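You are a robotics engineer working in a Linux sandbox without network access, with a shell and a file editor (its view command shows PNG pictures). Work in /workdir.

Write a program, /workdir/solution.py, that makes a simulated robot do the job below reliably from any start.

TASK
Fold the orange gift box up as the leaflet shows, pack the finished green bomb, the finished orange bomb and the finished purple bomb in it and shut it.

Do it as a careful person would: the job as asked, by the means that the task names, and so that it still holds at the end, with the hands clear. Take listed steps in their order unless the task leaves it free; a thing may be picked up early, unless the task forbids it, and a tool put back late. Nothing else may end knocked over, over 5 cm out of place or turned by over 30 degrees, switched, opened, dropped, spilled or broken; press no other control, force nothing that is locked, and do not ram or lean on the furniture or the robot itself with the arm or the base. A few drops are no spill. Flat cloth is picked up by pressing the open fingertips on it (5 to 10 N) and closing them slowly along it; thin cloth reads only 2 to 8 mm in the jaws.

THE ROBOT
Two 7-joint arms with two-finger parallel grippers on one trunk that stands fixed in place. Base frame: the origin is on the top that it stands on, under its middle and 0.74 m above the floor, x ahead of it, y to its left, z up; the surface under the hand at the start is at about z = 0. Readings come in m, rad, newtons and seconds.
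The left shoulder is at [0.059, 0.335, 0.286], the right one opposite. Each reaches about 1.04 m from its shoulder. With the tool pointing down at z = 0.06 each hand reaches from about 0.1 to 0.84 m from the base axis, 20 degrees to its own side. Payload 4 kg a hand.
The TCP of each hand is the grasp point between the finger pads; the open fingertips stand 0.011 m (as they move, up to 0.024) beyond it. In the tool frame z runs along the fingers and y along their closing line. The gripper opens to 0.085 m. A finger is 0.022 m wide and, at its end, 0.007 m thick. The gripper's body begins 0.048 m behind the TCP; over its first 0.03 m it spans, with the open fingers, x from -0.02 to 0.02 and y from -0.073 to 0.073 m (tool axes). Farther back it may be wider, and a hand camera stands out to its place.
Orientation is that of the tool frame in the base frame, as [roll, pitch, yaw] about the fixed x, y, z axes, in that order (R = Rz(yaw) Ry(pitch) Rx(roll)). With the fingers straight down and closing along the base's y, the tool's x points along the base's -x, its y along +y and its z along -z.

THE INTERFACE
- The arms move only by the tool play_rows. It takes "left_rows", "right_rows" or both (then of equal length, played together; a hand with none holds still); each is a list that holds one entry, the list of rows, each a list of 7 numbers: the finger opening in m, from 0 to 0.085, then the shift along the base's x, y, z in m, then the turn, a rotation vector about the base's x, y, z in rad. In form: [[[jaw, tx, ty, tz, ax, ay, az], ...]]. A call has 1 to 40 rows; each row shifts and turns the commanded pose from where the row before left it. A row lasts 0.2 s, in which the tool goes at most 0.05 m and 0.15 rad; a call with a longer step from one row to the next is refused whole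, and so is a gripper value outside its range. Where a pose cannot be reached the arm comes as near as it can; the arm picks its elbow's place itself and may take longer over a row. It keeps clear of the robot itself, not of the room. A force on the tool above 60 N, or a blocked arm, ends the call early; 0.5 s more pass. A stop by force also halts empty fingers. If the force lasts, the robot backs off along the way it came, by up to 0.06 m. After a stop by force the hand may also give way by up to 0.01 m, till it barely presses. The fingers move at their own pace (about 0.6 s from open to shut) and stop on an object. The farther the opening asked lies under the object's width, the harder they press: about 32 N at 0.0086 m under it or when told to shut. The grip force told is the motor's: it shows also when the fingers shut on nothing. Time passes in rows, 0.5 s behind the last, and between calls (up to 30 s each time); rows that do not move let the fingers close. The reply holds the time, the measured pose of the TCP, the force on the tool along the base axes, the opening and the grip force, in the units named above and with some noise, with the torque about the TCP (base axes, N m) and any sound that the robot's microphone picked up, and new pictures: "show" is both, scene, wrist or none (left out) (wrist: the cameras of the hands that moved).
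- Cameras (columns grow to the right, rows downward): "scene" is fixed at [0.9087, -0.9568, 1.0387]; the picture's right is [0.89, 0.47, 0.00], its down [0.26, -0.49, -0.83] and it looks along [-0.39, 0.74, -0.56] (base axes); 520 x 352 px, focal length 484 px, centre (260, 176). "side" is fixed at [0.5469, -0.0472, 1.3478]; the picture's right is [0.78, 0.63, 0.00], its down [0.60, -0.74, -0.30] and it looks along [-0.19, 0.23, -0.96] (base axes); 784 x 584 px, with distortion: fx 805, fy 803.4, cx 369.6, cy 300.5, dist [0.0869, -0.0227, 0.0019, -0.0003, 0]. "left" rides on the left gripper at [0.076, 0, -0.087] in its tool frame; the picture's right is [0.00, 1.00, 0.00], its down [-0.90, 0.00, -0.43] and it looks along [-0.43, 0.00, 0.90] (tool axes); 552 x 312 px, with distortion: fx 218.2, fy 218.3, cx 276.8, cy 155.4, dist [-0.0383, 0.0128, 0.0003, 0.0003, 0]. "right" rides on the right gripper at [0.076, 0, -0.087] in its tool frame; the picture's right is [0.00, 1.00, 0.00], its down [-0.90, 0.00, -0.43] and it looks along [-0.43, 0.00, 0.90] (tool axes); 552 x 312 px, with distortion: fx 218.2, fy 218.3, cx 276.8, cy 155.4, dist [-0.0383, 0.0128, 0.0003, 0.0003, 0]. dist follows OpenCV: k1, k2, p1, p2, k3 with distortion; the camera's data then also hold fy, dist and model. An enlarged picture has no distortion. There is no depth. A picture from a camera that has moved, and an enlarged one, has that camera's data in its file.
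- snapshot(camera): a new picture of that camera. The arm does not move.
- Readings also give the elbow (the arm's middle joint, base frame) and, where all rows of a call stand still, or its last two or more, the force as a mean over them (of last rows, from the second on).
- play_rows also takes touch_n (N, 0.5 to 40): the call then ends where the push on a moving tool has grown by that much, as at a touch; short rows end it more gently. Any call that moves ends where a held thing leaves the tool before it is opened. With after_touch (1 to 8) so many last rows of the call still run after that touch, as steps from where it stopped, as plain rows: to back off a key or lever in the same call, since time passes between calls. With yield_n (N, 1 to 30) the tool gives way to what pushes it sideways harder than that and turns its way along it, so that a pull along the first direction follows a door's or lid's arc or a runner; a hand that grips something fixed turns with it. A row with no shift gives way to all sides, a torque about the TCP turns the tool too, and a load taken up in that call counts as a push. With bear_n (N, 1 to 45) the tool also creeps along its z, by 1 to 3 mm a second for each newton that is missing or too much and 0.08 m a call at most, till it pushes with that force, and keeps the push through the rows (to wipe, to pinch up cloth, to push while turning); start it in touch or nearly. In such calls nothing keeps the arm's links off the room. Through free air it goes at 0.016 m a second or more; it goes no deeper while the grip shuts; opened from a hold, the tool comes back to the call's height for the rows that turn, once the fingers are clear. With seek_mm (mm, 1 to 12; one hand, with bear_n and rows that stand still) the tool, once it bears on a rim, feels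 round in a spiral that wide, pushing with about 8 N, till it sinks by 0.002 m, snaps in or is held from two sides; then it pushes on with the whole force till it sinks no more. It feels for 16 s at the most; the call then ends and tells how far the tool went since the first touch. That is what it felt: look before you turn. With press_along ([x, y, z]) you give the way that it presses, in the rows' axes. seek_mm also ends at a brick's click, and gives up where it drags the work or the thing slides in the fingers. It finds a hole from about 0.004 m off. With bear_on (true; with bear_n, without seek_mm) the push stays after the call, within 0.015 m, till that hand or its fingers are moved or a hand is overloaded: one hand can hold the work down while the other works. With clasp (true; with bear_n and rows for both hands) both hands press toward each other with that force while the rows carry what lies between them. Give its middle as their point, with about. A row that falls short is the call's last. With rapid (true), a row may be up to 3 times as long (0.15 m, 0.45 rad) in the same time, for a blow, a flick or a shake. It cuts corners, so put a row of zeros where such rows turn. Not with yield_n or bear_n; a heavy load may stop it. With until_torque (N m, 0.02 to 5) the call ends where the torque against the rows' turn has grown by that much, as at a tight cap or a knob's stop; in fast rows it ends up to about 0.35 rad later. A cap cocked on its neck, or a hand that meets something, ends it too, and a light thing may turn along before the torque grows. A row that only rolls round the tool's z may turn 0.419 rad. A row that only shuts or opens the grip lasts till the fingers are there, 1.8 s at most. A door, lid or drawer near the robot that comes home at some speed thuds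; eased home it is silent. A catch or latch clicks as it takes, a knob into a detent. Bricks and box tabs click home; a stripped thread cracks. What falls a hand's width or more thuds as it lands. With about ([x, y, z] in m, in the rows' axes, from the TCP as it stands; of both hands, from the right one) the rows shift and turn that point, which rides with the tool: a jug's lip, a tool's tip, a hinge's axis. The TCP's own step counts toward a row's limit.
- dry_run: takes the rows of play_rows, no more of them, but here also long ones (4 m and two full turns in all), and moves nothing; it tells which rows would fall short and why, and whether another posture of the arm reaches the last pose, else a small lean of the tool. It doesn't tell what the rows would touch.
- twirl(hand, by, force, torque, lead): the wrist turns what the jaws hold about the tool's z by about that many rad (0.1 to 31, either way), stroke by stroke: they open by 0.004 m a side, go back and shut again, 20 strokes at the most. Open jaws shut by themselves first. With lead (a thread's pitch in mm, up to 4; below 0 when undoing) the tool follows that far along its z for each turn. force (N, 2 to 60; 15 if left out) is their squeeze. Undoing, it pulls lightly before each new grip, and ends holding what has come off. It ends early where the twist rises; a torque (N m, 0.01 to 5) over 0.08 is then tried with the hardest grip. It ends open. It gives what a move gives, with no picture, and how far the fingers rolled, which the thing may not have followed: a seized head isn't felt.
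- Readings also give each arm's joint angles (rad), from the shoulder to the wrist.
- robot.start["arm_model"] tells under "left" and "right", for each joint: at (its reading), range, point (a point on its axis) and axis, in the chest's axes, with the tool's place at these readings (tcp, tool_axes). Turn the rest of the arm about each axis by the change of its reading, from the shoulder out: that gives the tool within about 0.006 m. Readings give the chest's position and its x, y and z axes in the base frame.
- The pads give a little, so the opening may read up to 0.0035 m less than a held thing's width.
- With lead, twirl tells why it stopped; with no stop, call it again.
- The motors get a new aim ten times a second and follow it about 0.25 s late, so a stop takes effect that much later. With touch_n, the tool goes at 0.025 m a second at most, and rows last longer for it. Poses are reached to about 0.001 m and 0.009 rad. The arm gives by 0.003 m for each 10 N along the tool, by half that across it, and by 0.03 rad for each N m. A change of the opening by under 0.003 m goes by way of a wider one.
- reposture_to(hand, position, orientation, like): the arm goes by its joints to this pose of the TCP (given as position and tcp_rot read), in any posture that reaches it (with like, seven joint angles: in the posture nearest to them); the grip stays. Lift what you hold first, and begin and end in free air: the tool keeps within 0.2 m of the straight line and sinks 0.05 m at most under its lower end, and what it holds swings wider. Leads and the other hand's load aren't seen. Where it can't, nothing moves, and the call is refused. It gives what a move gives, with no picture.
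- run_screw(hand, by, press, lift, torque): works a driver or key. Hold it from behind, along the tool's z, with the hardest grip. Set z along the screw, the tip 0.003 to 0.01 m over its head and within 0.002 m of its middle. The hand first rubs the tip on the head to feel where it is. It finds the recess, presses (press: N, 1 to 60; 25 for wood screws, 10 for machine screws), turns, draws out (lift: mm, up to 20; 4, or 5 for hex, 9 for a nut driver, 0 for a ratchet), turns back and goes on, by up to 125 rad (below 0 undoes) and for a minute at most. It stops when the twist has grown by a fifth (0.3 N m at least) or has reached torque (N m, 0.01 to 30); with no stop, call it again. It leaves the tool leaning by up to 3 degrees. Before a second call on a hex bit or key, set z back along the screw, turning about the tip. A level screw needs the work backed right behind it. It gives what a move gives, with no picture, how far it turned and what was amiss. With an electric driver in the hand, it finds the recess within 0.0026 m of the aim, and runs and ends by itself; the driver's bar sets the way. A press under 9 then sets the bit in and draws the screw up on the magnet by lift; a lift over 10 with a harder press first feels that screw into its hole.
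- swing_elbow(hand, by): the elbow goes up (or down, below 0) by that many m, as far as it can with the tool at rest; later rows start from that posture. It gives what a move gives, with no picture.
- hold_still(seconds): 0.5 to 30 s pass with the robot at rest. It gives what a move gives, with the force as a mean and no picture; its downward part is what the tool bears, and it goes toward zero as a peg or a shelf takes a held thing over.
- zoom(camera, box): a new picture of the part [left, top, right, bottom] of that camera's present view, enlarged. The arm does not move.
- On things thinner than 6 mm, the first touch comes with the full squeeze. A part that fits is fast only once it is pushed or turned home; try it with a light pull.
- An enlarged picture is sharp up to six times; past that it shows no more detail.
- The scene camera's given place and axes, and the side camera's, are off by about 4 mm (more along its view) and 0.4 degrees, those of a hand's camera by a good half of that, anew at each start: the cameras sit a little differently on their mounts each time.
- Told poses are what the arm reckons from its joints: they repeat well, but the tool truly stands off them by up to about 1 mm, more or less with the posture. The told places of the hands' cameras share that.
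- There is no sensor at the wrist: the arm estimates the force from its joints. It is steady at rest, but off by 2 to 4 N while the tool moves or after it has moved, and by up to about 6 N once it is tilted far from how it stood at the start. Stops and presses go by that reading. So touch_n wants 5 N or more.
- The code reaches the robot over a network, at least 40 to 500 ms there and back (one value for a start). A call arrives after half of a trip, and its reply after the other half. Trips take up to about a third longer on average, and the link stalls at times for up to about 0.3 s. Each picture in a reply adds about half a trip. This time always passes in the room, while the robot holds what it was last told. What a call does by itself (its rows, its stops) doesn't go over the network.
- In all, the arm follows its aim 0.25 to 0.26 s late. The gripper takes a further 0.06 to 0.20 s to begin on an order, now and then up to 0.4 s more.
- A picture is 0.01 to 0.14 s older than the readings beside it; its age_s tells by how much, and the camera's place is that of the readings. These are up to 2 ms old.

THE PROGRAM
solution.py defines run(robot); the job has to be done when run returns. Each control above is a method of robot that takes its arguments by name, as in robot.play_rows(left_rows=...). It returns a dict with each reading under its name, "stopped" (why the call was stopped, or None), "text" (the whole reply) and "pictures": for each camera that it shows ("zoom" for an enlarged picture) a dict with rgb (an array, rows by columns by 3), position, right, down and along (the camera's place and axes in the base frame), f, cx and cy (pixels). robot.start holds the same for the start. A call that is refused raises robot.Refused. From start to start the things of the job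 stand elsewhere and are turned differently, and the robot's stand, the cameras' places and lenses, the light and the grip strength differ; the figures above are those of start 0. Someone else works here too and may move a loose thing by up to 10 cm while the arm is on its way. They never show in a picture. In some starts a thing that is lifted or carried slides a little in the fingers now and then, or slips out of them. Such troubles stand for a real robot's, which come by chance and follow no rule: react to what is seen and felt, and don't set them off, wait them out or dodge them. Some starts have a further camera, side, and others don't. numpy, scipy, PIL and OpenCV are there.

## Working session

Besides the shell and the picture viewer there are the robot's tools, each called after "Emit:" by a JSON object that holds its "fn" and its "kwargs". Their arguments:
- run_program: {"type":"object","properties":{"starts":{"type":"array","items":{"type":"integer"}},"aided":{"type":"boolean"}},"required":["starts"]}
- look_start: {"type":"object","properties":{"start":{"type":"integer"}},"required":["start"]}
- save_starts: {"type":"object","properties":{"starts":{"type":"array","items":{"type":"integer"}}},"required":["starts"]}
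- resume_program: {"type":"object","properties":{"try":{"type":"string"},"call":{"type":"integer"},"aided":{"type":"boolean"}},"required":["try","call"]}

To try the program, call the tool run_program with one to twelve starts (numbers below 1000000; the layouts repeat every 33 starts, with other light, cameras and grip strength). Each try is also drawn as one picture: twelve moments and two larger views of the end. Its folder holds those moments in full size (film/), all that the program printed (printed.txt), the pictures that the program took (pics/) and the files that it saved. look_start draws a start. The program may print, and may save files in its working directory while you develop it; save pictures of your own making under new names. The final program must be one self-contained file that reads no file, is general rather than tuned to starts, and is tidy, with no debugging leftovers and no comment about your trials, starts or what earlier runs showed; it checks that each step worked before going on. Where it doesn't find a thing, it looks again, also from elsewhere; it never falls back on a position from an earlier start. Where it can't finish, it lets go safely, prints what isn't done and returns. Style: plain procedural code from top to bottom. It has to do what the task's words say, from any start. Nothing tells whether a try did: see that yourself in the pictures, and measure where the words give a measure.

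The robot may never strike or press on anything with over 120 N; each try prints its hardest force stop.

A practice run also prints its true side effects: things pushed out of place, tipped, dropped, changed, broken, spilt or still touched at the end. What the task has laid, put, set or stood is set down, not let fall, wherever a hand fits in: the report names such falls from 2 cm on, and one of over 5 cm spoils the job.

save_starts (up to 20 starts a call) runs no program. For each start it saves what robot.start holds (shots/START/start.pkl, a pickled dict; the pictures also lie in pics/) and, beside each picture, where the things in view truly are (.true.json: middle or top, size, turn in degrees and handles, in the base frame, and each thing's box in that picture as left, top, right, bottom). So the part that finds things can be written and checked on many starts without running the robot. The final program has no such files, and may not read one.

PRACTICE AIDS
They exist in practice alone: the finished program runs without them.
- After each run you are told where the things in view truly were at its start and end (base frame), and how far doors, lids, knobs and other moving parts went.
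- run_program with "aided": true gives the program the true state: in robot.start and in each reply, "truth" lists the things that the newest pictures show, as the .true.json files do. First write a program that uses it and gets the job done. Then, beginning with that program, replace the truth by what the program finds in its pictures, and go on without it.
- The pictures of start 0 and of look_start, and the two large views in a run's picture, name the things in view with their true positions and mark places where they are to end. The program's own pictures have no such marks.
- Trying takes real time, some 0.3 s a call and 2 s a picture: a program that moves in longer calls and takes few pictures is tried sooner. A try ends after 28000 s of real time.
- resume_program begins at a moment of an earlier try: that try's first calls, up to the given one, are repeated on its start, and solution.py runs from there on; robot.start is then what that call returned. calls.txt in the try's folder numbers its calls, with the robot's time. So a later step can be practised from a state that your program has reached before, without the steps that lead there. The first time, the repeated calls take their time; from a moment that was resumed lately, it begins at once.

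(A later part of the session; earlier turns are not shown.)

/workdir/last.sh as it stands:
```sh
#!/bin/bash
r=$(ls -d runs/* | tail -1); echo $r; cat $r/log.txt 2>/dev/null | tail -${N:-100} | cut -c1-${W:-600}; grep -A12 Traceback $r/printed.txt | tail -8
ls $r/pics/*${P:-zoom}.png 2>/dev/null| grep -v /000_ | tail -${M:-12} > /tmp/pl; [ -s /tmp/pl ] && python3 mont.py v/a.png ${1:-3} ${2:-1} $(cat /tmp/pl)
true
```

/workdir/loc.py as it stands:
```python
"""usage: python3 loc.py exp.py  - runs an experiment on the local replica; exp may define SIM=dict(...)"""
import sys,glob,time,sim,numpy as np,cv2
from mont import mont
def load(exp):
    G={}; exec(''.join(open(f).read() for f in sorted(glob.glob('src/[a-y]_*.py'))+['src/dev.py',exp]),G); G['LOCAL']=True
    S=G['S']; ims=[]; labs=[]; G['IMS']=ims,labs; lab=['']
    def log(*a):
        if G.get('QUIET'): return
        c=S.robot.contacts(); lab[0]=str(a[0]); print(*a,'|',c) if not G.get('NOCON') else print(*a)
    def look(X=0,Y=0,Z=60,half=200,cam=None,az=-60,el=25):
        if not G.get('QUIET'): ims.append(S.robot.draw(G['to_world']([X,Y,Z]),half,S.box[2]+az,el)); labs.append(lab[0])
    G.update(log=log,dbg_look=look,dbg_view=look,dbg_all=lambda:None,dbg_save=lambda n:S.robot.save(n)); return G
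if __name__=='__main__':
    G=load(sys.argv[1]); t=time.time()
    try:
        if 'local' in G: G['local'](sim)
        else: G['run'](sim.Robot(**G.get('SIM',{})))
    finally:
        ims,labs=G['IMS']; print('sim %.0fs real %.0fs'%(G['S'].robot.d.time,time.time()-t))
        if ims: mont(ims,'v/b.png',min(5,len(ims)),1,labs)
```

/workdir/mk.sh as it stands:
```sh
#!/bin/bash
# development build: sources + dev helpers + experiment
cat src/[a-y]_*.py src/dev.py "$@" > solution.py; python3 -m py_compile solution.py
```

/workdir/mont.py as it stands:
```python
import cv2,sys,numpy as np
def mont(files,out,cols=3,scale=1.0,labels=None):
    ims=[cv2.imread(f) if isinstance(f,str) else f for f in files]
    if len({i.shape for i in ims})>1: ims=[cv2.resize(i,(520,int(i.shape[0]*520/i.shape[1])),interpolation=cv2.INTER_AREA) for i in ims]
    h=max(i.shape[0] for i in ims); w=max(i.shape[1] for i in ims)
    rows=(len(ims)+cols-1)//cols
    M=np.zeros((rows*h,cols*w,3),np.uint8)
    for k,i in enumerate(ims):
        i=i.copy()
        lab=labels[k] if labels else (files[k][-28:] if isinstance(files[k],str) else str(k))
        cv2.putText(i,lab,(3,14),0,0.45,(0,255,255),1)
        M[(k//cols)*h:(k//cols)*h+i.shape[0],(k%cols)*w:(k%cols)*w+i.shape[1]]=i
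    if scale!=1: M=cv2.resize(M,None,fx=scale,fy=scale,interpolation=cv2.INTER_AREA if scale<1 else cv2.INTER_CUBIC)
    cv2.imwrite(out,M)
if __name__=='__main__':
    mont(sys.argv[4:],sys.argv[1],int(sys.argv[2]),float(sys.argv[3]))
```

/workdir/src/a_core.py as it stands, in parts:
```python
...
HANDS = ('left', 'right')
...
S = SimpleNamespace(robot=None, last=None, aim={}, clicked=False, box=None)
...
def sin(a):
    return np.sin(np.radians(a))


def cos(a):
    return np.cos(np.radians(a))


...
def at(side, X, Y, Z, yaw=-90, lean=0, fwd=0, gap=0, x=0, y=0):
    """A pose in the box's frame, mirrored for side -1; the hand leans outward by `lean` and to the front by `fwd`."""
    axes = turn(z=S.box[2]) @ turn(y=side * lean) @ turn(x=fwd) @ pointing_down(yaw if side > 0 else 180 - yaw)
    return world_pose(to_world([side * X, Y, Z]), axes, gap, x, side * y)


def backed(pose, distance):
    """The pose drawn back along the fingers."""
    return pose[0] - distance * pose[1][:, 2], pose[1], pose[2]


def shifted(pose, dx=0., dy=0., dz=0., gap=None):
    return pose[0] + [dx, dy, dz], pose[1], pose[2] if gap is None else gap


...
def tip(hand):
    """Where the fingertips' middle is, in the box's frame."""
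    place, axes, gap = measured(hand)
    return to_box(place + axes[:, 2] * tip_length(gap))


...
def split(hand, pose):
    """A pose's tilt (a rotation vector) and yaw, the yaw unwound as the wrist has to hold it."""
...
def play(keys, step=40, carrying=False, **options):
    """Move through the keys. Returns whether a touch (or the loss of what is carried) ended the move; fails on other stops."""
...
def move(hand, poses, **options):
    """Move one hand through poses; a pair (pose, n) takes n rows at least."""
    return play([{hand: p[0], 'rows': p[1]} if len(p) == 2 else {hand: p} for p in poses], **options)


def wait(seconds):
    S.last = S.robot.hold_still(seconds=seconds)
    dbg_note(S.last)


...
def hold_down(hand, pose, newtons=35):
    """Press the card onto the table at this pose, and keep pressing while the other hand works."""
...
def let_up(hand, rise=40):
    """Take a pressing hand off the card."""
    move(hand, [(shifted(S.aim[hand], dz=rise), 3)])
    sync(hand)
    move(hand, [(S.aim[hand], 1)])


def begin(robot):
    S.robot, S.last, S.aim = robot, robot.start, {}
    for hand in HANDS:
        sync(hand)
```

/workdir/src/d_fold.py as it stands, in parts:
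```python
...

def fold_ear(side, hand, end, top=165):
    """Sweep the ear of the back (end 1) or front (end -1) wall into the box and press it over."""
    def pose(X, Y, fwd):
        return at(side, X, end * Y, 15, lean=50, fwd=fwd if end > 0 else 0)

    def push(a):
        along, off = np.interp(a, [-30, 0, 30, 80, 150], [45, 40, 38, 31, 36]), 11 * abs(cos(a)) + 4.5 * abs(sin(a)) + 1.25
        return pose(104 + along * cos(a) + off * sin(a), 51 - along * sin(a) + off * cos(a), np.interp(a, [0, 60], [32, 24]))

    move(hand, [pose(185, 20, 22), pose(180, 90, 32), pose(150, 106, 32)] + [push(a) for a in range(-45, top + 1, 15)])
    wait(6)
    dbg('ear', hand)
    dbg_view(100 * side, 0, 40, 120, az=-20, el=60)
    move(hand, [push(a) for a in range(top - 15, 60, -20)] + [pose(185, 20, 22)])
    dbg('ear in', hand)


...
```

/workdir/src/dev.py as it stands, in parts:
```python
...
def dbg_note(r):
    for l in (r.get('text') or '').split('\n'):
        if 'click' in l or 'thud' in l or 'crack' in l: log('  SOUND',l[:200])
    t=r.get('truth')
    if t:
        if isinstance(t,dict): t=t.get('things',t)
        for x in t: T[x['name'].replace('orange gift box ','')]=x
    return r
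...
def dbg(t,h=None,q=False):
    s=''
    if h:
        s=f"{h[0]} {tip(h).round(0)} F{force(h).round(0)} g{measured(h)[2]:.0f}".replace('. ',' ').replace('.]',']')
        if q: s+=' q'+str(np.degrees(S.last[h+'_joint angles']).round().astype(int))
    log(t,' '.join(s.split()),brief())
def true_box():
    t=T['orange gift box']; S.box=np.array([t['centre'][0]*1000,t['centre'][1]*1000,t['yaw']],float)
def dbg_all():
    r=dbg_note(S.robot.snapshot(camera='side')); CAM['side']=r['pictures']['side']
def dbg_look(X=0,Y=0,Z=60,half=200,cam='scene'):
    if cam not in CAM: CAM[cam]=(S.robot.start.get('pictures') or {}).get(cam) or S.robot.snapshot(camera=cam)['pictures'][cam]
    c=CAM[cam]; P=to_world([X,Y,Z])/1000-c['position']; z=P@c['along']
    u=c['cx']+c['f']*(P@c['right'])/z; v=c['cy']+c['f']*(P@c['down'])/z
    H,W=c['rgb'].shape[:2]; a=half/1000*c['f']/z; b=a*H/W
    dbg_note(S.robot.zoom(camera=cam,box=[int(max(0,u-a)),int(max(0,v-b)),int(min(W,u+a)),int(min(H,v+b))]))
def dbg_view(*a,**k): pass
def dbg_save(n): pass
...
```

View /workdir/v/b.png

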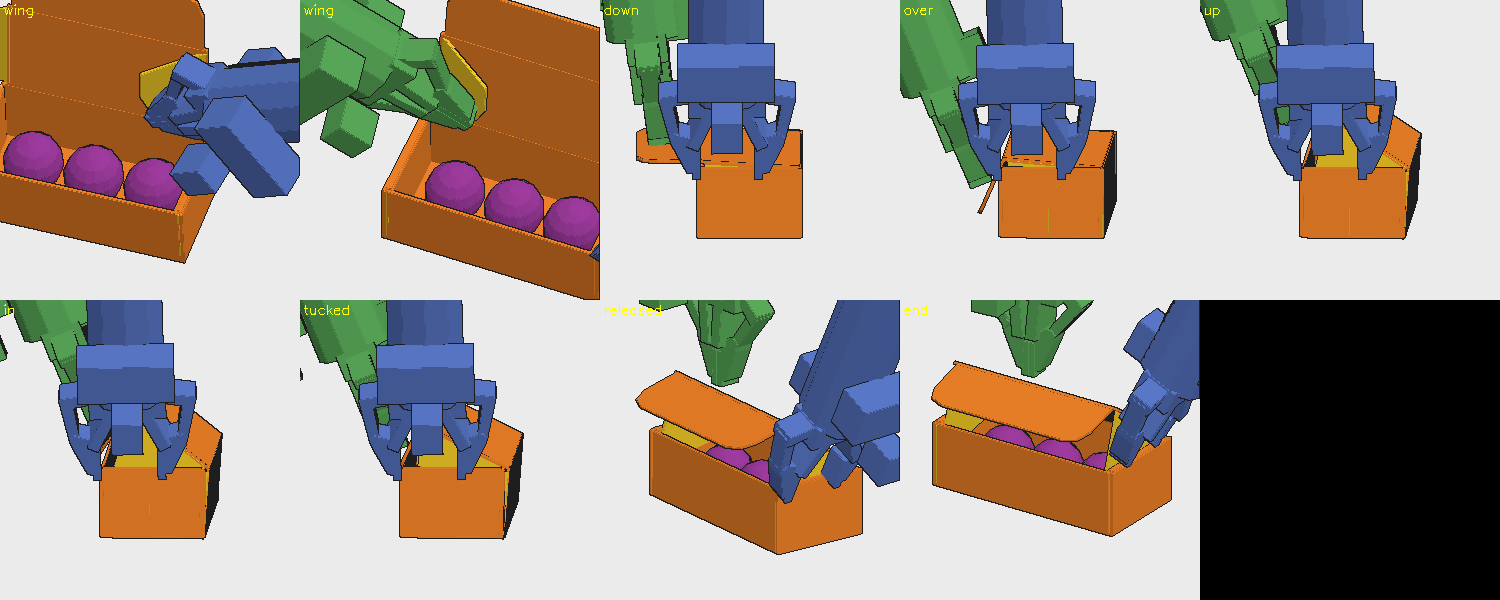

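```bash
cd /workdir
python3 - <<'E'
s=open('src/d_fold.py').read()
s=s.replace('''def fold_ear(''','''def hold_floor(side, hand, X=20, gap=66, lean=0):
    """Reach into the box from the front and press its floor down, X from the middle, away from `side`."""
    pose = at(-side, X, 3, 0, lean=lean, fwd=16, gap=gap)
    move(hand, [backed(pose, 100 if tip(hand)[2] > 60 else 20)])
    hold_down(hand, pose, 42)
    dbg('hold', hand)


def leave_floor(hand):
    let_up(hand, 16)
    move(hand, [backed(S.aim[hand], 90)])


def fold_ear(''')
open('src/d_fold.py','w').write(s)
E
cat > src/f_shut.py <<'E'


# ---------------------------------------------------------------- shutting

def fold_wing(side, hand, top=175):
    """Sweep a wing of the lid forward and press it over, so that it stays turned inward."""
    def pose(X, Y):
        return at(side, X, Y, 112, lean=52, fwd=10)

    def push(a):
        along, off = 47, 11 * abs(cos(a)) + 4.5 * abs(sin(a)) + 1.25
        return pose(96.3 + along * cos(a) + off * sin(a), 51 - along * sin(a) + off * cos(a))

    move(hand, [pose(200, 0), pose(195, 95), pose(150, 95)] + [push(a) for a in range(-20, top + 1, 13)])
    wait(5)
    dbg('wing', hand)
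    dbg_view(60 * side, 0, 100, 140, az=-70, el=50)
    move(hand, [push(a) for a in range(top - 13, 70, -13)] + [pose(200, -10)])
    dbg('wing in', hand)


def hold_side_wall(side, hand):
    """Press on a side wall's outer edge with both fingertips, clear of the lid's way."""
    pose = at(side, 108, 0, 71, yaw=0, lean=21, gap=76, x=-4)
    move(hand, [shifted(backed(pose, 60), dz=20)])
    hold_down(hand, pose, 42)
    dbg('hold', hand)


def shut_lid(side, hand):
    """Lay the lid down, crease its tuck over the front wall, then lift it, slip the tuck in and press it home."""
    def on_tuck(lid, tuck, s=50):
        """The fingertip on the tuck's outer face, s from its crease."""
        a = lid + tuck
        fwd = np.interp(a, [60, 150], [0, 12])
        Y = 51 - 98.9 * sin(lid) - s * sin(a) + 1.25 * cos(a)
        Z = 69.45 + 98.9 * cos(lid) + s * cos(a) + 1.25 * sin(a)
        return at(side, 0, Y, Z, lean=15, fwd=fwd, x=11 * np.clip((90 - a + fwd) / 15, -1, 1))

    move(hand, [at(side, 200, -40, 260), at(side, 0, -20, 260, lean=15), at(side, 0, 100, 260, lean=15), on_tuck(-12, 0)])
    move(hand, [on_tuck(a, 3) for a in range(-8, 88, 5)])
    dbg('down', hand)
    dbg_view(0, 0, 70, 150, az=180, el=10)
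    move(hand, [on_tuck(np.interp(t, [0, 35, 70], [88, 87, 80]), t) for t in range(5, 71, 5)])
    dbg('over', hand)
    dbg_view(0, 0, 70, 150, az=180, el=10)
    move(hand, [on_tuck(np.interp(t, [70, 85, 100], [80, 68, 46]), t) for t in range(72, 101, 2)])
    dbg('up', hand)
    dbg_view(0, 0, 70, 150, az=180, el=10)
    move(hand, [on_tuck(np.interp(t, [100, 118], [46, 41]), t) for t in range(103, 119, 3)])
    dbg('in', hand)
    dbg_view(0, 0, 70, 150, az=180, el=10)
    move(hand, [on_tuck(a, np.interp(a, [41, 56], [118, 116])) for a in range(44, 57, 2)])
    dbg('tucked', hand)
    dbg_view(0, 0, 70, 150, az=180, el=10)
    move(hand, [(at(side, 0, -75, 80, lean=15, fwd=12), 5), at(side, 0, -70, 150, lean=15), at(side, 0, -15, 150, lean=15)])
    dbg('off', hand)
    dbg_look(0, 0, 70, 150)
    move(hand, [at(side, 0, 51 - 84 * sin(a) + 1.25 * cos(a), 70.7 + 84 * cos(a), lean=15, x=11 * np.clip((90 - a) / 15, 0, 1)) for a in range(44, 95, 3)])
    dbg('shut', hand)
    wait(15)
    move(hand, [(at(side, 0, -33, 95, lean=15), 12), at(side, 0, -33, 150, lean=15)])
    dbg('released', hand)
    dbg_view(0, 0, 70, 150, az=-40, el=20)
E
cat > t4.py <<'E'
SIM=dict(box=(350,-191,91),rest={k:90 for k in 'FW BW RFE RBE LFE LBE ROW RWT RIW LOW LWT LIW'.split()})
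def run(robot):
    begin(robot); dbg_note(robot.start); L,R=HANDS; S.box=np.array([350,-191,91.]); dbg_all(); true_box()
    for k in list(T):
        if 'outer' in k or 'inner' in k or 'top' in k or 'ear' in k: T.pop(k)
    play([{L:at(1,220,-80,200),R:at(-1,220,-80,200)}])
    hold_floor(1,R,22,50); dbg_all(); true_box(); fold_wing(1,L)
    leave_floor(R); move(R,[at(-1,200,-40,130,lean=30)])
    hold_floor(-1,L,22,50); dbg_all(); true_box(); fold_wing(-1,R); leave_floor(L); dbg_all(); true_box(); dbg_save('wings'); dbg_look(0,0,80,170)
    hold_side_wall(1,L); dbg_all(); true_box()
    shut_lid(-1,R); let_up(L,30); dbg_all(); dbg('end'); dbg_look(0,0,50,150)
E
python3 loc.py t4.py | sed -E 's/ (L|R)(BE|FE|IW|OW|WT)=[-0-9]+//g' | cut -c1-330
```

```text
hold r [-22 1 5] F[-0 0 39] g51 [350 -191 91] BW=90 FW=90 | base:r+pad=19 base:r-pad=20
wing l [ 52 33 112] F[ 4 -3 -0] g0 [350 -189 91] BW=86 FW=90 L=-6 RLW=160 | base:r+pad=19 base:r-pad=20 RLW:l+fol=1 BW:RWT=2 BW:RIW=1 BW:LWT=2 BW:LIW=1 RLW:l+pad=5 RBE:RWT=4 LBE:LWT=4
wing in l [200 -10 112] F[ 0 -0 -0] g0 [350 -189 91] BW=86 FW=90 RLW=90 | base:r+pad=18 base:r-pad=19 RBE:RWT=3 LBE:LWT=3 RLW:l+pad=4
hold l [22 1 5] F[-0 0 39] g51 [350 -189 91] BW=86 FW=90 RLW=90 | base:r+pad=17 base:r-pad=18 RBE:RWT=2 LBE:LWT=2 base:l+pad=20 base:l-pad=20
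wing r [-52 33 112] F[-2 -3 1] g0 [350 -186 91] BW=86 FW=90 L=-7 LLW=158 RLW=90 | base:l+pad=19 base:l-pad=20 RBE:RWT=5 LBE:LWT=5 LLW:r-fol=1 BW:RWT=2 BW:RIW=1 BW:LWT=2 BW:LIW=1 LLW:r-pad=7
wing in r [-200 -10 112] F[-0 -0 -0] g0 [350 -186 92] BW=86 FW=90 LLW=89 RLW=90 | base:l+pad=19 base:l-pad=18 RBE:RWT=6 LBE:LWT=3 LLW:r-pad=4
hold l [114 2 73] F[-0 6 36] g82 [354 -175 98] BW=91 FW=90 LLW=89 RLW=93 | base:l+pad=18 base:l-pad=18 RBE:RWT=3 LBE:LWT=3 RLW:l-fol=1 RLW:l-pad=1 RWT:l+pad=31 RWT:l-pad=4
down r [ 2 -92 95] F[ 5 5 49] g0 [374 -179 108 t7] BW=90 FW=90 L=75 LLW=89 RLW=90 TF=14 | RFE:ROW=1 RBE:ROW=1 RWT:l+pad=30 RWT:l-pad=6 ROW:l+pad=53 BW:RWT=4 BW:LWT=2 TF:r+pad=49 TF:r-pad=3 BW:RIW=1 BW:LIW=1 TF:lcube=17 RFE:RIW=14 RBE:RIW=16 TF:l+fol=26 L:l+pad=47
  STOP the force passed its limit  | RFE:ROW=1 RFE:RIW=17 RBE:ROW=1 RBE:RIW=19 L:l+pad=53 TF:l+fol=7 TF:r+pad=58 ROW:l+pad=51 RWT:l+pad=28 BW:RWT=6 BW:RIW=2 BW:LWT=6 BW:LIW=2
sim 67s real 4sTraceback (most recent call last):
  File "/workdir/loc.py", line 17, in <module>
    else: G['run'](sim.Robot(**G.get('SIM',{})))
          ~~~~~~~~^^^^^^^^^^^^^^^^^^^^^^^^^^^^^^
  File "<string>", line 483, in run
  File "<string>", line 413, in shut_lid
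  File "<string>", line 168, in move
  File "<string>", line 161, in play
Failed: the force passed its limit
```

```bash
cd /workdir; cat t4.py; sed -n 20,30p src/f_shut.py
```

```text
SIM=dict(box=(350,-191,91),rest={k:90 for k in 'FW BW RFE RBE LFE LBE ROW RWT RIW LOW LWT LIW'.split()})
def run(robot):
    begin(robot); dbg_note(robot.start); L,R=HANDS; S.box=np.array([350,-191,91.]); dbg_all(); true_box()
    for k in list(T):
        if 'outer' in k or 'inner' in k or 'top' in k or 'ear' in k: T.pop(k)
    play([{L:at(1,220,-80,200),R:at(-1,220,-80,200)}])
    hold_floor(1,R,22,50); dbg_all(); true_box(); fold_wing(1,L)
    leave_floor(R); move(R,[at(-1,200,-40,130,lean=30)])
    hold_floor(-1,L,22,50); dbg_all(); true_box(); fold_wing(-1,R); leave_floor(L); dbg_all(); true_box(); dbg_save('wings'); dbg_look(0,0,80,170)
    hold_side_wall(1,L); dbg_all(); true_box()
    shut_lid(-1,R); let_up(L,30); dbg_all(); dbg('end'); dbg_look(0,0,50,150)


def hold_side_wall(side, hand):
    """Press on a side wall's outer edge with both fingertips, clear of the lid's way."""
    pose = at(side, 108, 0, 71, yaw=0, lean=21, gap=76, x=-4)
    move(hand, [shifted(backed(pose, 60), dz=20)])
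    hold_down(hand, pose, 42)
    dbg('hold', hand)


def shut_lid(side, hand):
```

View /workdir/v/b.png

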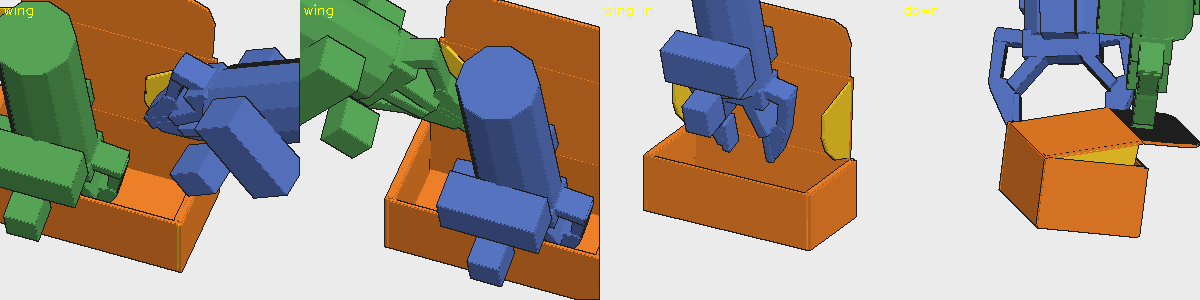

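```bash
cd /workdir; sed -i 's/    hold_side_wall(1,L); dbg_all/    move(L,[at(1,160,-90,130,lean=15,fwd=16),at(1,190,-20,130,yaw=0,lean=21,gap=76)]); hold_side_wall(1,L); dbg_all/' t4.py; python3 loc.py t4.py | sed -E 's/ (L|R)(BE|FE|IW|OW|WT)=[-0-9]+//g; s/ [A-Z]+:[RL](WT|IW|OW)=[0-9]+//g' | cut -c1-250 | tail -n +7
```

```text
hold l [112 -1 69] F[ 0 -3 38] g80 [350 -186 92] BW=86 FW=90 LLW=89 RLW=90 | base:l+pad=18 base:l-pad=18 RWT:l+pad=18 RWT:l-pad=18
down r [ -0 -94 77] F[-0 1 2] g0 [350 -186 92] BW=91 FW=90 L=86 LLW=89 RLW=90 TF=4 | RWT:l+pad=18 RWT:l-pad=17 TF:r+pad=2
over r [ -0 -85 42] F[-2 -5 1] g0 [349 -186 92] BW=89 FW=91 L=86 LLW=89 RLW=90 TF=55 | TF:r+pad=6 RWT:l+pad=16 RWT:l-pad=15 FW:TF=10
up r [ -0 -62 96] F[-3 -6 2] g0 [347 -187 91] BW=86 FW=90 L=57 LLW=89 RLW=90 TF=85 | FW:TF=1 TF:r+pad=6 RWT:l+pad=16 RWT:l-pad=17
in r [ -1 -46 96] F[-3 -6 2] g0 [345 -188 90 t1] BW=86 FW=90 L=53 LLW=89 RLW=90 TF=104 | TF:r+pad=7 RWT:l+pad=14 RWT:l-pad=18
tucked r [ 0 -52 73] F[-1 -5 1] g0 [344 -189 90] BW=86 FW=89 L=60 LLW=89 RLW=90 TF=103 | TF:r+pad=11 RWT:l+pad=12 RWT:l-pad=19 FW:TF=9
off r [ 0 -15 150] F[-0 0 -0] g0 [344 -188 90] BW=86 FW=86 L=61 LLW=89 RLW=90 TF=100 | FW:TF=4 TF:r+pad=4 RWT:l+pad=11 RWT:l-pad=19
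shut r [ -0 -32 70] F[-0 3 6] g0 [345 -188 90] BW=91 FW=86 L=91 LLW=89 RLW=90 TF=88 | FW:TF=6 RWT:l+pad=12 RWT:l-pad=19 L:r+pad=6 TF:base=4
released r [ 0 -33 150] F[ 0 -0 -0] g0 [345 -188 90] BW=91 FW=86 L=91 LLW=89 RLW=90 TF=88 | TF:base=6 FW:TF=4 L:r+pad=6 RWT:l+pad=12 RWT:l-pad=18
end  [345 -188 90] BW=91 FW=86 L=91 LLW=89 RLW=90 TF=88 | FW:TF=3 RWT:l+pad=11 RWT:l-pad=17
sim 105s real 9s
```

```bash
cd /workdir; python3 - <<'E'
s=open('src/f_shut.py').read()
s=s.replace("on_tuck(np.interp(t, [100, 118], [46, 41]), t) for t in range(103, 119, 3)","on_tuck(np.interp(t, [100, 127], [46, 36]), t) for t in range(103, 128, 3)")
s=s.replace("on_tuck(a, np.interp(a, [41, 56], [118, 116])) for a in range(44, 57, 2)","on_tuck(a, np.interp(a, [36, 54], [127, 123])) for a in range(38, 55, 2)")
open('src/f_shut.py','w').write(s)
E
python3 loc.py t4.py | sed -E 's/ (L|R)(BE|FE|IW|OW|WT)=[-0-9]+//g; s/ [A-Z]+:[RL](WT|IW|OW)=[0-9]+//g' | cut -c1-250 | tail -n +10; ./mk.sh t4.py
```

```text
up r [ -0 -62 96] F[-3 -6 2] g0 [347 -187 91] BW=86 FW=90 L=57 LLW=89 RLW=90 TF=85 | FW:TF=1 TF:r+pad=6 RWT:l+pad=16 RWT:l-pad=17
in r [ -1 -36 100] F[-3 -6 2] g0 [344 -189 89 t1] BW=86 FW=90 L=49 LLW=89 RLW=90 TF=113 | TF:r+pad=7 RWT:l+pad=14 RWT:l-pad=19
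tucked r [ -1 -46 76] F[-5 -5 2] g0 [343 -189 89 t2] BW=86 FW=90 L=66 LLW=89 RLW=90 TF=105 | TF:r+pad=7 RWT:l+pad=11 RWT:l-pad=21 TF:r-pad=2 FW:r+pad=1
off r [ 0 -15 150] F[-0 0 -0] g0 [343 -189 89 t1] BW=87 FW=87 L=66 LLW=89 RLW=90 TF=100 | TF:r+pad=5 TF:r-pad=1 RWT:l+pad=9 RWT:l-pad=21 FW:TF=4
shut r [ 0 -32 70] F[-0 3 6] g0 [343 -189 89] BW=91 FW=86 L=91 LLW=89 RLW=90 TF=88 | FW:TF=5 RWT:l+pad=10 RWT:l-pad=20 L:r+pad=6 TF:base=5
released r [ 0 -33 150] F[ 0 -0 -0] g0 [343 -189 89] BW=91 FW=86 L=91 LLW=89 RLW=90 TF=89 | TF:base=5 FW:TF=4 L:r+pad=6 RWT:l+pad=10 RWT:l-pad=19
end  [344 -189 89] BW=91 FW=86 L=90 LLW=89 RLW=90 TF=89 | FW:TF=3 RWT:l+pad=9 RWT:l-pad=18
sim 106s real 9s
```

Emit:
{"fn": "resume_program", "kwargs": {"try": "035_start7", "call": 144, "aided": true}}

```text
start 7: the program ran to its end; ended at 490 s after 52 calls; force stops 0; side effects: none; picture: runs/036_start7/film.png
truly, at the start (base frame, m): orange gift box middle [0.344, -0.185, 0.001], turned 91.0 degrees; finished green bomb middle [0.198, 0.213, 0.038], turned -178.0 degrees; orange gift box inside top [0.34, -0.185, 0.003], turned 91.0 degrees; finished orange bomb middle [0.185, 0.124, 0.038], turned 160.0 degrees; finished purple bomb middle [0.173, 0.035, 0.038], turned 177.0 degrees; orange gift box front wall middle [0.429, -0.184, 0.001], turned to 0.0 degrees (shut 90.0, open 0.0); orange gift box left front ear middle [0.429, -0.311, 0.001], turned to -0.0 degrees (shut 90.0, open 0.0); orange gift box left outer wall middle [0.346, -0.327, 0.001], turned to -0.0 degrees (shut 90.0, open 0.0); orange gift box back wall middle [0.258, -0.187, 0.001], turned to -0.0 degrees (shut 90.0, open 0.0); orange gift box right front ear middle [0.426, -0.057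, 0.001], turned to -0.0 degrees (shut 90.0, open 0.0); orange gift box left wall top middle [0.346, -0.364, 0.001], turned to -0.0 degrees (shut 90.0, open 0.0); orange gift box left back ear middle [0.262, -0.313, 0.001], turned to 0.0 degrees (shut 90.0, open 0.0); orange gift box right outer wall middle [0.342, -0.044, 0.001], turned to -0.0 degrees (shut 90.0, open 0.0); orange gift box right inner wall middle [0.341, 0.029, 0.001], turned to -0.0 degrees (shut 90.0, open 0.0); orange gift box left inner wall middle [0.347, -0.4, 0.001], turned to -0.0 degrees (shut 90.0, open 0.0); orange gift box right wall top middle [0.341, -0.007, 0.001], turned to -0.0 degrees (shut 90.0, open 0.0)
truly, at the end (base frame, m): orange gift box middle [0.354, -0.195, 0.001], turned 91.0 degrees; finished green bomb middle [0.198, 0.213, 0.038], turned -178.0 degrees; finished orange bomb middle [0.185, 0.124, 0.038], turned 160.0 degrees; finished purple bomb middle [0.173, 0.035, 0.038], turned 177.0 degrees; orange gift box right lid wing middle [0.357, -0.101, 0.077], turned to 97.7 degrees (shut 90.0, open 0.0); orange gift box right wall top middle [0.352, -0.091, 0.07], turned to 88.0 degrees (shut 90.0, open 0.0); orange gift box tuck flap middle [0.416, -0.194, 0.134], turned to 19.3 degrees (shut 90.0, open 0.0); orange gift box right outer wall middle [0.352, -0.088, 0.036], turned to 89.6 degrees (shut 90.0, open 0.0); orange gift box right inner wall middle [0.352, -0.094, 0.037], turned to 91.4 degrees (shut 90.0, open 0.0); orange gift box right front ear middle [0.38, -0.09, 0.033], turned to 89.9 degrees (shut 90.0, open 0.0); orange gift box lid middle [0.345, -0.195, 0.098], turned to 54.7 degrees (shut 90.0, open 0.0); orange gift box front wall middle [0.404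, -0.194, 0.035], turned to 91.1 degrees (shut 90.0, open 0.0); orange gift box back wall middle [0.303, -0.196, 0.036], turned to 91.1 degrees (shut 90.0, open 0.0); orange gift box left wall top middle [0.356, -0.3, 0.07], turned to 87.2 degrees (shut 90.0, open 0.0); orange gift box left inner wall middle [0.355, -0.296, 0.037], turned to 92.2 degrees (shut 90.0, open 0.0); orange gift box left outer wall middle [0.356, -0.302, 0.036], turned to 89.6 degrees (shut 90.0, open 0.0)
truly, parts that move: orange gift box front wall turns from 90 (shut) to 0 (open) degrees: 0 at the start, 0 to 91.1 on the way, 91.1 at the end; orange gift box left front ear turns from 90 (shut) to 0 (open) degrees: -0 at the start, -0 to -0 on the way, -0 at the end; orange gift box left outer wall turns from 90 (shut) to 0 (open) degrees: -0 at the start, -0 to 89.6 on the way, 89.6 at the end; orange gift box back wall turns from 90 (shut) to 0 (open) degrees: -0 at the start, -0 to 91.1 on the way, 91.1 at the end; orange gift box right front ear turns from 90 (shut) to 0 (open) degrees: -0 at the start, -0 to 91.5 on the way, 89.9 at the end; orange gift box left wall top turns from 90 (shut) to 0 (open) degrees: -0 at the start, -0 to 87.2 on the way, 87.2 at the end; orange gift box left back ear turns from 90 (shut) to 0 (open) degrees: 0 at the start, 0 to 89.5 on the way, 89.5 at the end; orange gift box right outer wall turns from 90 (shut) to 0 (open) degrees: -0 at the start, -0 to 90.4 on the way, 89.6 at the end
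```

```bash
cd /workdir; M=3 ./last.sh 3 1
```

```text
runs/036_start7
hold r [-21 2 4] F[-0 7 41] g58 [350 -191 91] BW=90 FW=91 LIW=92 LOW=90 LWT=87 RBE=90 RFE=90 RIW=95 ROW=90 RWT=84
wing l [ 52 33 112] F[ 3 -3 3] g0 [350 -191 91] BW=88 FW=91 L=-2 LIW=92 LOW=90 LWT=87 RBE=90 RFE=90 RIW=95 RLW=168 ROW=90 RWT=84
wing in l [200 -10 113] F[ 2 -1 3] g0 [350 -191 91] BW=88 FW=91 LIW=92 LOW=90 LWT=87 RBE=90 RFE=90 RIW=95 RLW=168 ROW=90 RWT=84
  STOP stopped in row 3 (right hand): the held thing left the tool; the commanded pose is now the measured one 
hold l [20 1 5] F[10 7 43] g56 [350 -192 91] BW=88 FW=91 LIW=92 LOW=90 LWT=87 RBE=90 RFE=90 RIW=95 RLW=98 ROW=90 RWT=84
wing r [-52 35 112] F[ 1 -2 2] g0 [351 -192 91] BW=88 FW=91 L=-2 LIW=92 LLW=170 LOW=90 LWT=87 RBE=90 RFE=90 RIW=95 RLW=98 ROW=90 RWT=85
wing in r [-201 -10 111] F[2 1 2] g0 [351 -193 91] BW=88 FW=91 LIW=92 LLW=170 LOW=90 LWT=87 RBE=90 RFE=90 RIW=95 RLW=98 ROW=90 RWT=85
  STOP stopped in row 3 (left hand): the held thing left the tool; the commanded pose is now the measured one 
hold l [111 -1 68] F[ 5 4 38] g88 [351 -193 91] BW=88 FW=91 LBE=90 LIW=92 LLW=99 LOW=90 LWT=87 RBE=90 RFE=90 RIW=95 RLW=98 ROW=90 RWT=85
down r [ -1 -94 76] F[-0 0 -0] g0 [352 -194 91] BW=91 FW=91 L=86 LBE=90 LIW=92 LLW=99 LOW=90 LWT=87 RBE=91 RFE=91 RIW=92 RLW=98 ROW=90 RWT=88 TF=3
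over r [ -0 -88 42] F[ 1 -7 2] g0 [352 -194 91] BW=91 FW=91 L=87 LBE=90 LIW=92 LLW=99 LOW=90 LWT=87 RBE=91 RFE=91 RIW=92 RLW=98 ROW=90 RWT=88 TF=51
up r [ 0 -59 95] F[ 1 -1 -0] g0 [352 -194 91] BW=91 FW=91 L=74 LBE=90 LIW=92 LLW=99 LOW=90 LWT=87 RBE=91 RFE=91 RIW=92 RLW=98 ROW=90 RWT=88 TF=24
in r [ 0 -33 99] F[ 1 -1 2] g0 [352 -194 91] BW=91 FW=91 L=73 LBE=90 LIW=92 LLW=99 LOW=90 LWT=87 RBE=91 RFE=91 RIW=92 RLW=98 ROW=90 RWT=88 TF=24
tucked r [ -0 -43 75] F[2 2 1] g0 [352 -194 91] BW=91 FW=91 L=88 LBE=90 LIW=92 LLW=99 LOW=90 LWT=87 RBE=91 RFE=91 RIW=92 RLW=98 ROW=90 RWT=88 TF=24
off r [ -1 -14 150] F[-1 1 0] g0 [352 -195 91] BW=91 FW=91 L=53 LBE=90 LIW=92 LLW=99 LOW=90 LWT=87 RBE=91 RFE=91 RIW=92 RLW=98 ROW=90 RWT=88 TF=24
shut r [ -0 -30 72] F[-1 6 15] g0 [352 -195 91] BW=91 FW=91 L=88 LBE=90 LIW=92 LLW=99 LOW=90 LWT=87 RBE=91 RFE=91 RIW=92 RLW=98 ROW=90 RWT=88 TF=20
released r [ -1 -32 151] F[-0 1 0] g0 [354 -195 91] BW=91 FW=91 L=55 LBE=90 LIW=92 LLW=99 LOW=90 LWT=87 RBE=91 RFE=91 RIW=91 RLW=98 ROW=90 RWT=88 TF=19
  STOP stopped in row 3 (left hand): the held thing left the tool; the commanded pose is now the measured one 
end  [354 -195 91] BW=91 FW=91 L=55 LBE=90 LIW=92 LLW=99 LOW=90 LWT=87 RBE=90 RFE=90 RIW=91 RLW=98 ROW=90 RWT=88 TF=19
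```

View /workdir/v/a.png

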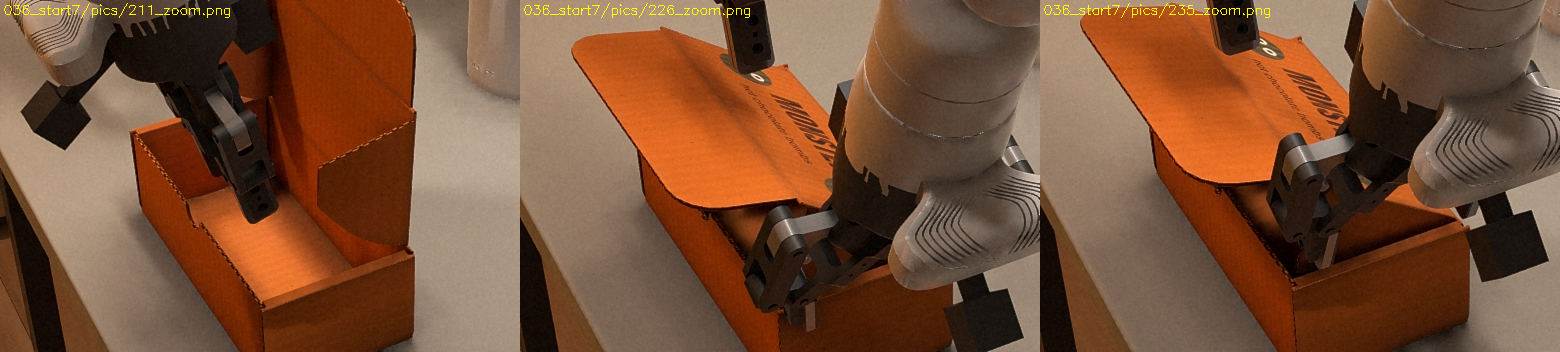

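```bash
cd /workdir; tail -32 runs/036_start7/calls.txt | cut -c1-110
```

```text
165 415.9 s play_rows
166 421.5 s hold_still
167 424.4 s play_rows
168 425.5 s play_rows
169 426.3 s play_rows
170 427.3 s play_rows
171 428.4 s play_rows
172 428.5 s snapshot
173 428.6 s snapshot
174 428.6 s zoom
175 433.0 s play_rows
176 434.7 s play_rows
177 435.7 s play_rows
178 438.5 s play_rows
179 440.2 s play_rows
180 440.3 s snapshot
181 444.6 s play_rows
182 449.2 s play_rows
183 452.5 s play_rows
184 456.1 s play_rows
185 458.6 s play_rows
186 461.0 s play_rows
187 463.3 s play_rows
188 463.4 s zoom
189 467.4 s play_rows
190 482.9 s hold_still
191 486.4 s play_rows
192 487.9 s play_rows
193 489.0 s play_rows
194 489.8 s play_rows
195 489.8 s snapshot
196 489.9 s zoom
```

```bash
cd /workdir; cat > t5.py <<'E'
def run(robot):
    begin(robot); dbg_note(robot.start); L,R=HANDS; S.box=np.array([352,-194,91.]); side=-1; hand=R
    for k in list(T):
        if 'outer' in k or 'inner' in k or 'top' in k or 'ear' in k or 'wing' in k: T.pop(k)
    global A
    A0=A; A=lambda:{k:v for k,v in A0().items() if k in('BW','FW','L','TF')}
    S.aim[R]=S.aim[R][:2]+(0,)
    def c(Y,Z,fwd=12,x=-11): return at(side,0,Y,Z,lean=15,fwd=fwd,x=x)
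    move(hand,[(c(-100,66,4),3),(c(-92,54,8),3),(c(-80,42),3)]); dbg('a',hand)
    for Y,Z in [(-70,36),(-64,36),(-60,40),(-58,48),(-57,58),(-55,68),(-52,78),(-48,88),(-42,96),(-32,102),(-24,102),(-28,88),(-33,76)]:
        move(hand,[(c(Y,Z),4)]); dbg(f'{Y},{Z}',hand)
    move(hand, [(at(side, 0, -75, 80, lean=15, fwd=12), 5), at(side, 0, -70, 150, lean=15), at(side, 0, -15, 150, lean=15)])
    dbg('off', hand)
    dbg_look(0, 0, 70, 150)
    move(hand, [at(side, 0, 51 - 84 * sin(a) + 1.25 * cos(a), 70.7 + 84 * cos(a), lean=15, x=11 * np.clip((90 - a) / 15, 0, 1)) for a in range(44, 95, 3)])
    dbg('shut', hand)
    wait(15)
    move(hand, [(at(side, 0, -33, 95, lean=15), 12), at(side, 0, -33, 150, lean=15)])
    dbg('released', hand); dbg_look(0, 0, 70, 150)
E
./mk.sh t5.py
```

```text
(no output)
```

Emit:
{"fn": "resume_program", "kwargs": {"try": "036_start7", "call": 182, "aided": true}}

```text
start 7: the program ran to its end; ended at 495 s after 21 calls; force stops 0; side effects: giftbox right side is still touched; giftbox right roll is still touched; picture: runs/037_start7/film.png
truly, at the start (base frame, m): orange gift box middle [0.344, -0.185, 0.001], turned 91.0 degrees; finished green bomb middle [0.198, 0.213, 0.038], turned -178.0 degrees; orange gift box inside top [0.34, -0.185, 0.003], turned 91.0 degrees; finished orange bomb middle [0.185, 0.124, 0.038], turned 160.0 degrees; finished purple bomb middle [0.173, 0.035, 0.038], turned 177.0 degrees; orange gift box front wall middle [0.429, -0.184, 0.001], turned to 0.0 degrees (shut 90.0, open 0.0); orange gift box left front ear middle [0.429, -0.311, 0.001], turned to -0.0 degrees (shut 90.0, open 0.0); orange gift box left outer wall middle [0.346, -0.327, 0.001], turned to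 -0.0 degrees (shut 90.0, open 0.0); orange gift box back wall middle [0.258, -0.187, 0.001], turned to -0.0 degrees (shut 90.0, open 0.0); orange gift box right front ear middle [0.426, -0.057, 0.001], turned to -0.0 degrees (shut 90.0, open 0.0); orange gift box left wall top middle [0.346, -0.364, 0.001], turned to -0.0 degrees (shut 90.0, open 0.0); orange gift box left back ear middle [0.262, -0.313, 0.001], turned to 0.0 degrees (shut 90.0, open 0.0); orange gift box right outer wall middle [0.342, -0.044, 0.001], turned to -0.0 degrees (shut 90.0, open 0.0); orange gift box right inner wall middle [0.341, 0.029, 0.001], turned to -0.0 degrees (shut 90.0, open 0.0); orange gift box left inner wall middle [0.347, -0.4, 0.001], turned to -0.0 degrees (shut 90.0, open 0.0); orange gift box right wall top middle [0.341, -0.007, 0.001], turned to -0.0 degrees (shut 90.0, open 0.0)
truly, at the end (base frame, m): orange gift box middle [0.35, -0.197, 0.001], turned 89.0 degrees; finished green bomb middle [0.198, 0.213, 0.038], turned -178.0 degrees; orange gift box inside top [0.346, -0.197, 0.003], turned 89.0 degrees; finished orange bomb middle [0.185, 0.124, 0.038], turned 160.0 degrees; finished purple bomb middle [0.173, 0.035, 0.038], turned 177.0 degrees; orange gift box right wall top middle [0.352, -0.093, 0.07], turned to 88.0 degrees (shut 90.0, open 0.0); orange gift box right lid wing middle [0.357, -0.103, 0.077], turned to 97.7 degrees (shut 90.0, open 0.0); orange gift box right outer wall middle [0.352, -0.09, 0.036], turned to 90.4 degrees (shut 90.0, open 0.0); orange gift box right inner wall middle [0.352, -0.096, 0.036], turned to 91.4 degrees (shut 90.0, open 0.0); orange gift box tuck flap middle [0.413, -0.198, 0.13], turned to 26.3 degrees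 (shut 90.0, open 0.0); orange gift box lid middle [0.341, -0.196, 0.098], turned to 54.7 degrees (shut 90.0, open 0.0); orange gift box back wall middle [0.299, -0.195, 0.036], turned to 91.1 degrees (shut 90.0, open 0.0); orange gift box front wall middle [0.4, -0.198, 0.035], turned to 91.1 degrees (shut 90.0, open 0.0); orange gift box left lid wing middle [0.353, -0.29, 0.077], turned to 98.9 degrees (shut 90.0, open 0.0); orange gift box left wall top middle [0.347, -0.301, 0.07], turned to 87.2 degrees (shut 90.0, open 0.0); orange gift box left inner wall middle [0.348, -0.298, 0.037], turned to 92.2 degrees (shut 90.0, open 0.0)
truly, parts that move: orange gift box front wall turns from 90 (shut) to 0 (open) degrees: 0 at the start, 0 to 91.2 on the way, 91.1 at the end; orange gift box left front ear turns from 90 (shut) to 0 (open) degrees: -0 at the start, -0 to -0 on the way, -0 at the end; orange gift box left outer wall turns from 90 (shut) to 0 (open) degrees: -0 at the start, -0 to 89.6 on the way, 89.6 at the end; orange gift box back wall turns from 90 (shut) to 0 (open) degrees: -0 at the start, -0 to 91.2 on the way, 91.1 at the end; orange gift box right front ear turns from 90 (shut) to 0 (open) degrees: -0 at the start, -0 to -0 on the way, -0 at the end; orange gift box left wall top turns from 90 (shut) to 0 (open) degrees: -0 at the start, -0 to 87.2 on the way, 87.2 at the end; orange gift box left back ear turns from 90 (shut) to 0 (open) degrees: 0 at the start, 0 to 0 on the way, 0 at the end; orange gift box right outer wall turns from 90 (shut) to 0 (open) degrees: -0 at the start, -0 to 90.4 on the way, 90.4 at the end
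```

```bash
cd /workdir; M=2 ./last.sh 2 1
```

```text
runs/037_start7
a r [ 1 -94 42] F[-0 -3 5] g0 [352 -194 91] BW=91 FW=91 L=87 TF=43
-70,36 r [ 0 -87 36] F[-0 -7 5] g0 [352 -194 91] BW=91 FW=91 L=87 TF=56
-64,36 r [ -1 -82 35] F[ -0 -10 3] g0 [351 -194 90] BW=91 FW=91 L=86 TF=61
-60,40 r [ -0 -78 39] F[ 0 -10 -0] g0 [349 -195 89] BW=91 FW=91 L=86 TF=62
-58,48 r [ 0 -73 46] F[ 0 -7 0] g0 [348 -195 89] BW=91 FW=91 L=86 TF=62
-57,58 r [ 1 -71 57] F[-0 -3 1] g0 [348 -195 89] BW=91 FW=91 L=87 TF=50
-55,68 r [ 2 -66 66] F[ 1 -3 -1] g0 [348 -195 89] BW=91 FW=91 L=87 TF=39
-52,78 r [ 2 -63 76] F[ 1 1 -2] g0 [348 -195 89] BW=91 FW=91 L=83 TF=35
-48,88 r [ 1 -59 86] F[ 1 -0 -1] g0 [348 -196 89] BW=91 FW=91 L=78 TF=34
-42,96 r [ 1 -53 93] F[ 1 -0 -0] g0 [348 -196 89] BW=91 FW=91 L=75 TF=33
-32,102 r [ 2 -43 100] F[-0 -1 0] g0 [348 -196 89] BW=91 FW=91 L=72 TF=33
-24,102 r [ 1 -35 100] F[ 1 -2 1] g0 [348 -196 89] BW=91 FW=91 L=74 TF=33
-28,88 r [ 2 -39 86] F[-0 -1 1] g0 [348 -196 89] BW=91 FW=91 L=81 TF=33
-33,76 r [ 2 -44 74] F[0 1 4] g0 [348 -196 89] BW=91 FW=91 L=88 TF=33
off r [ 1 -14 150] F[ 0 -2 1] g0 [348 -196 89] BW=91 FW=91 L=54 TF=33
shut r [ 1 -31 72] F[-0 7 16] g0 [349 -196 89] BW=91 FW=91 L=88 TF=28
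released r [ 1 -33 151] F[-1 0 -1] g0 [350 -197 89] BW=91 FW=91 L=55 TF=26
```

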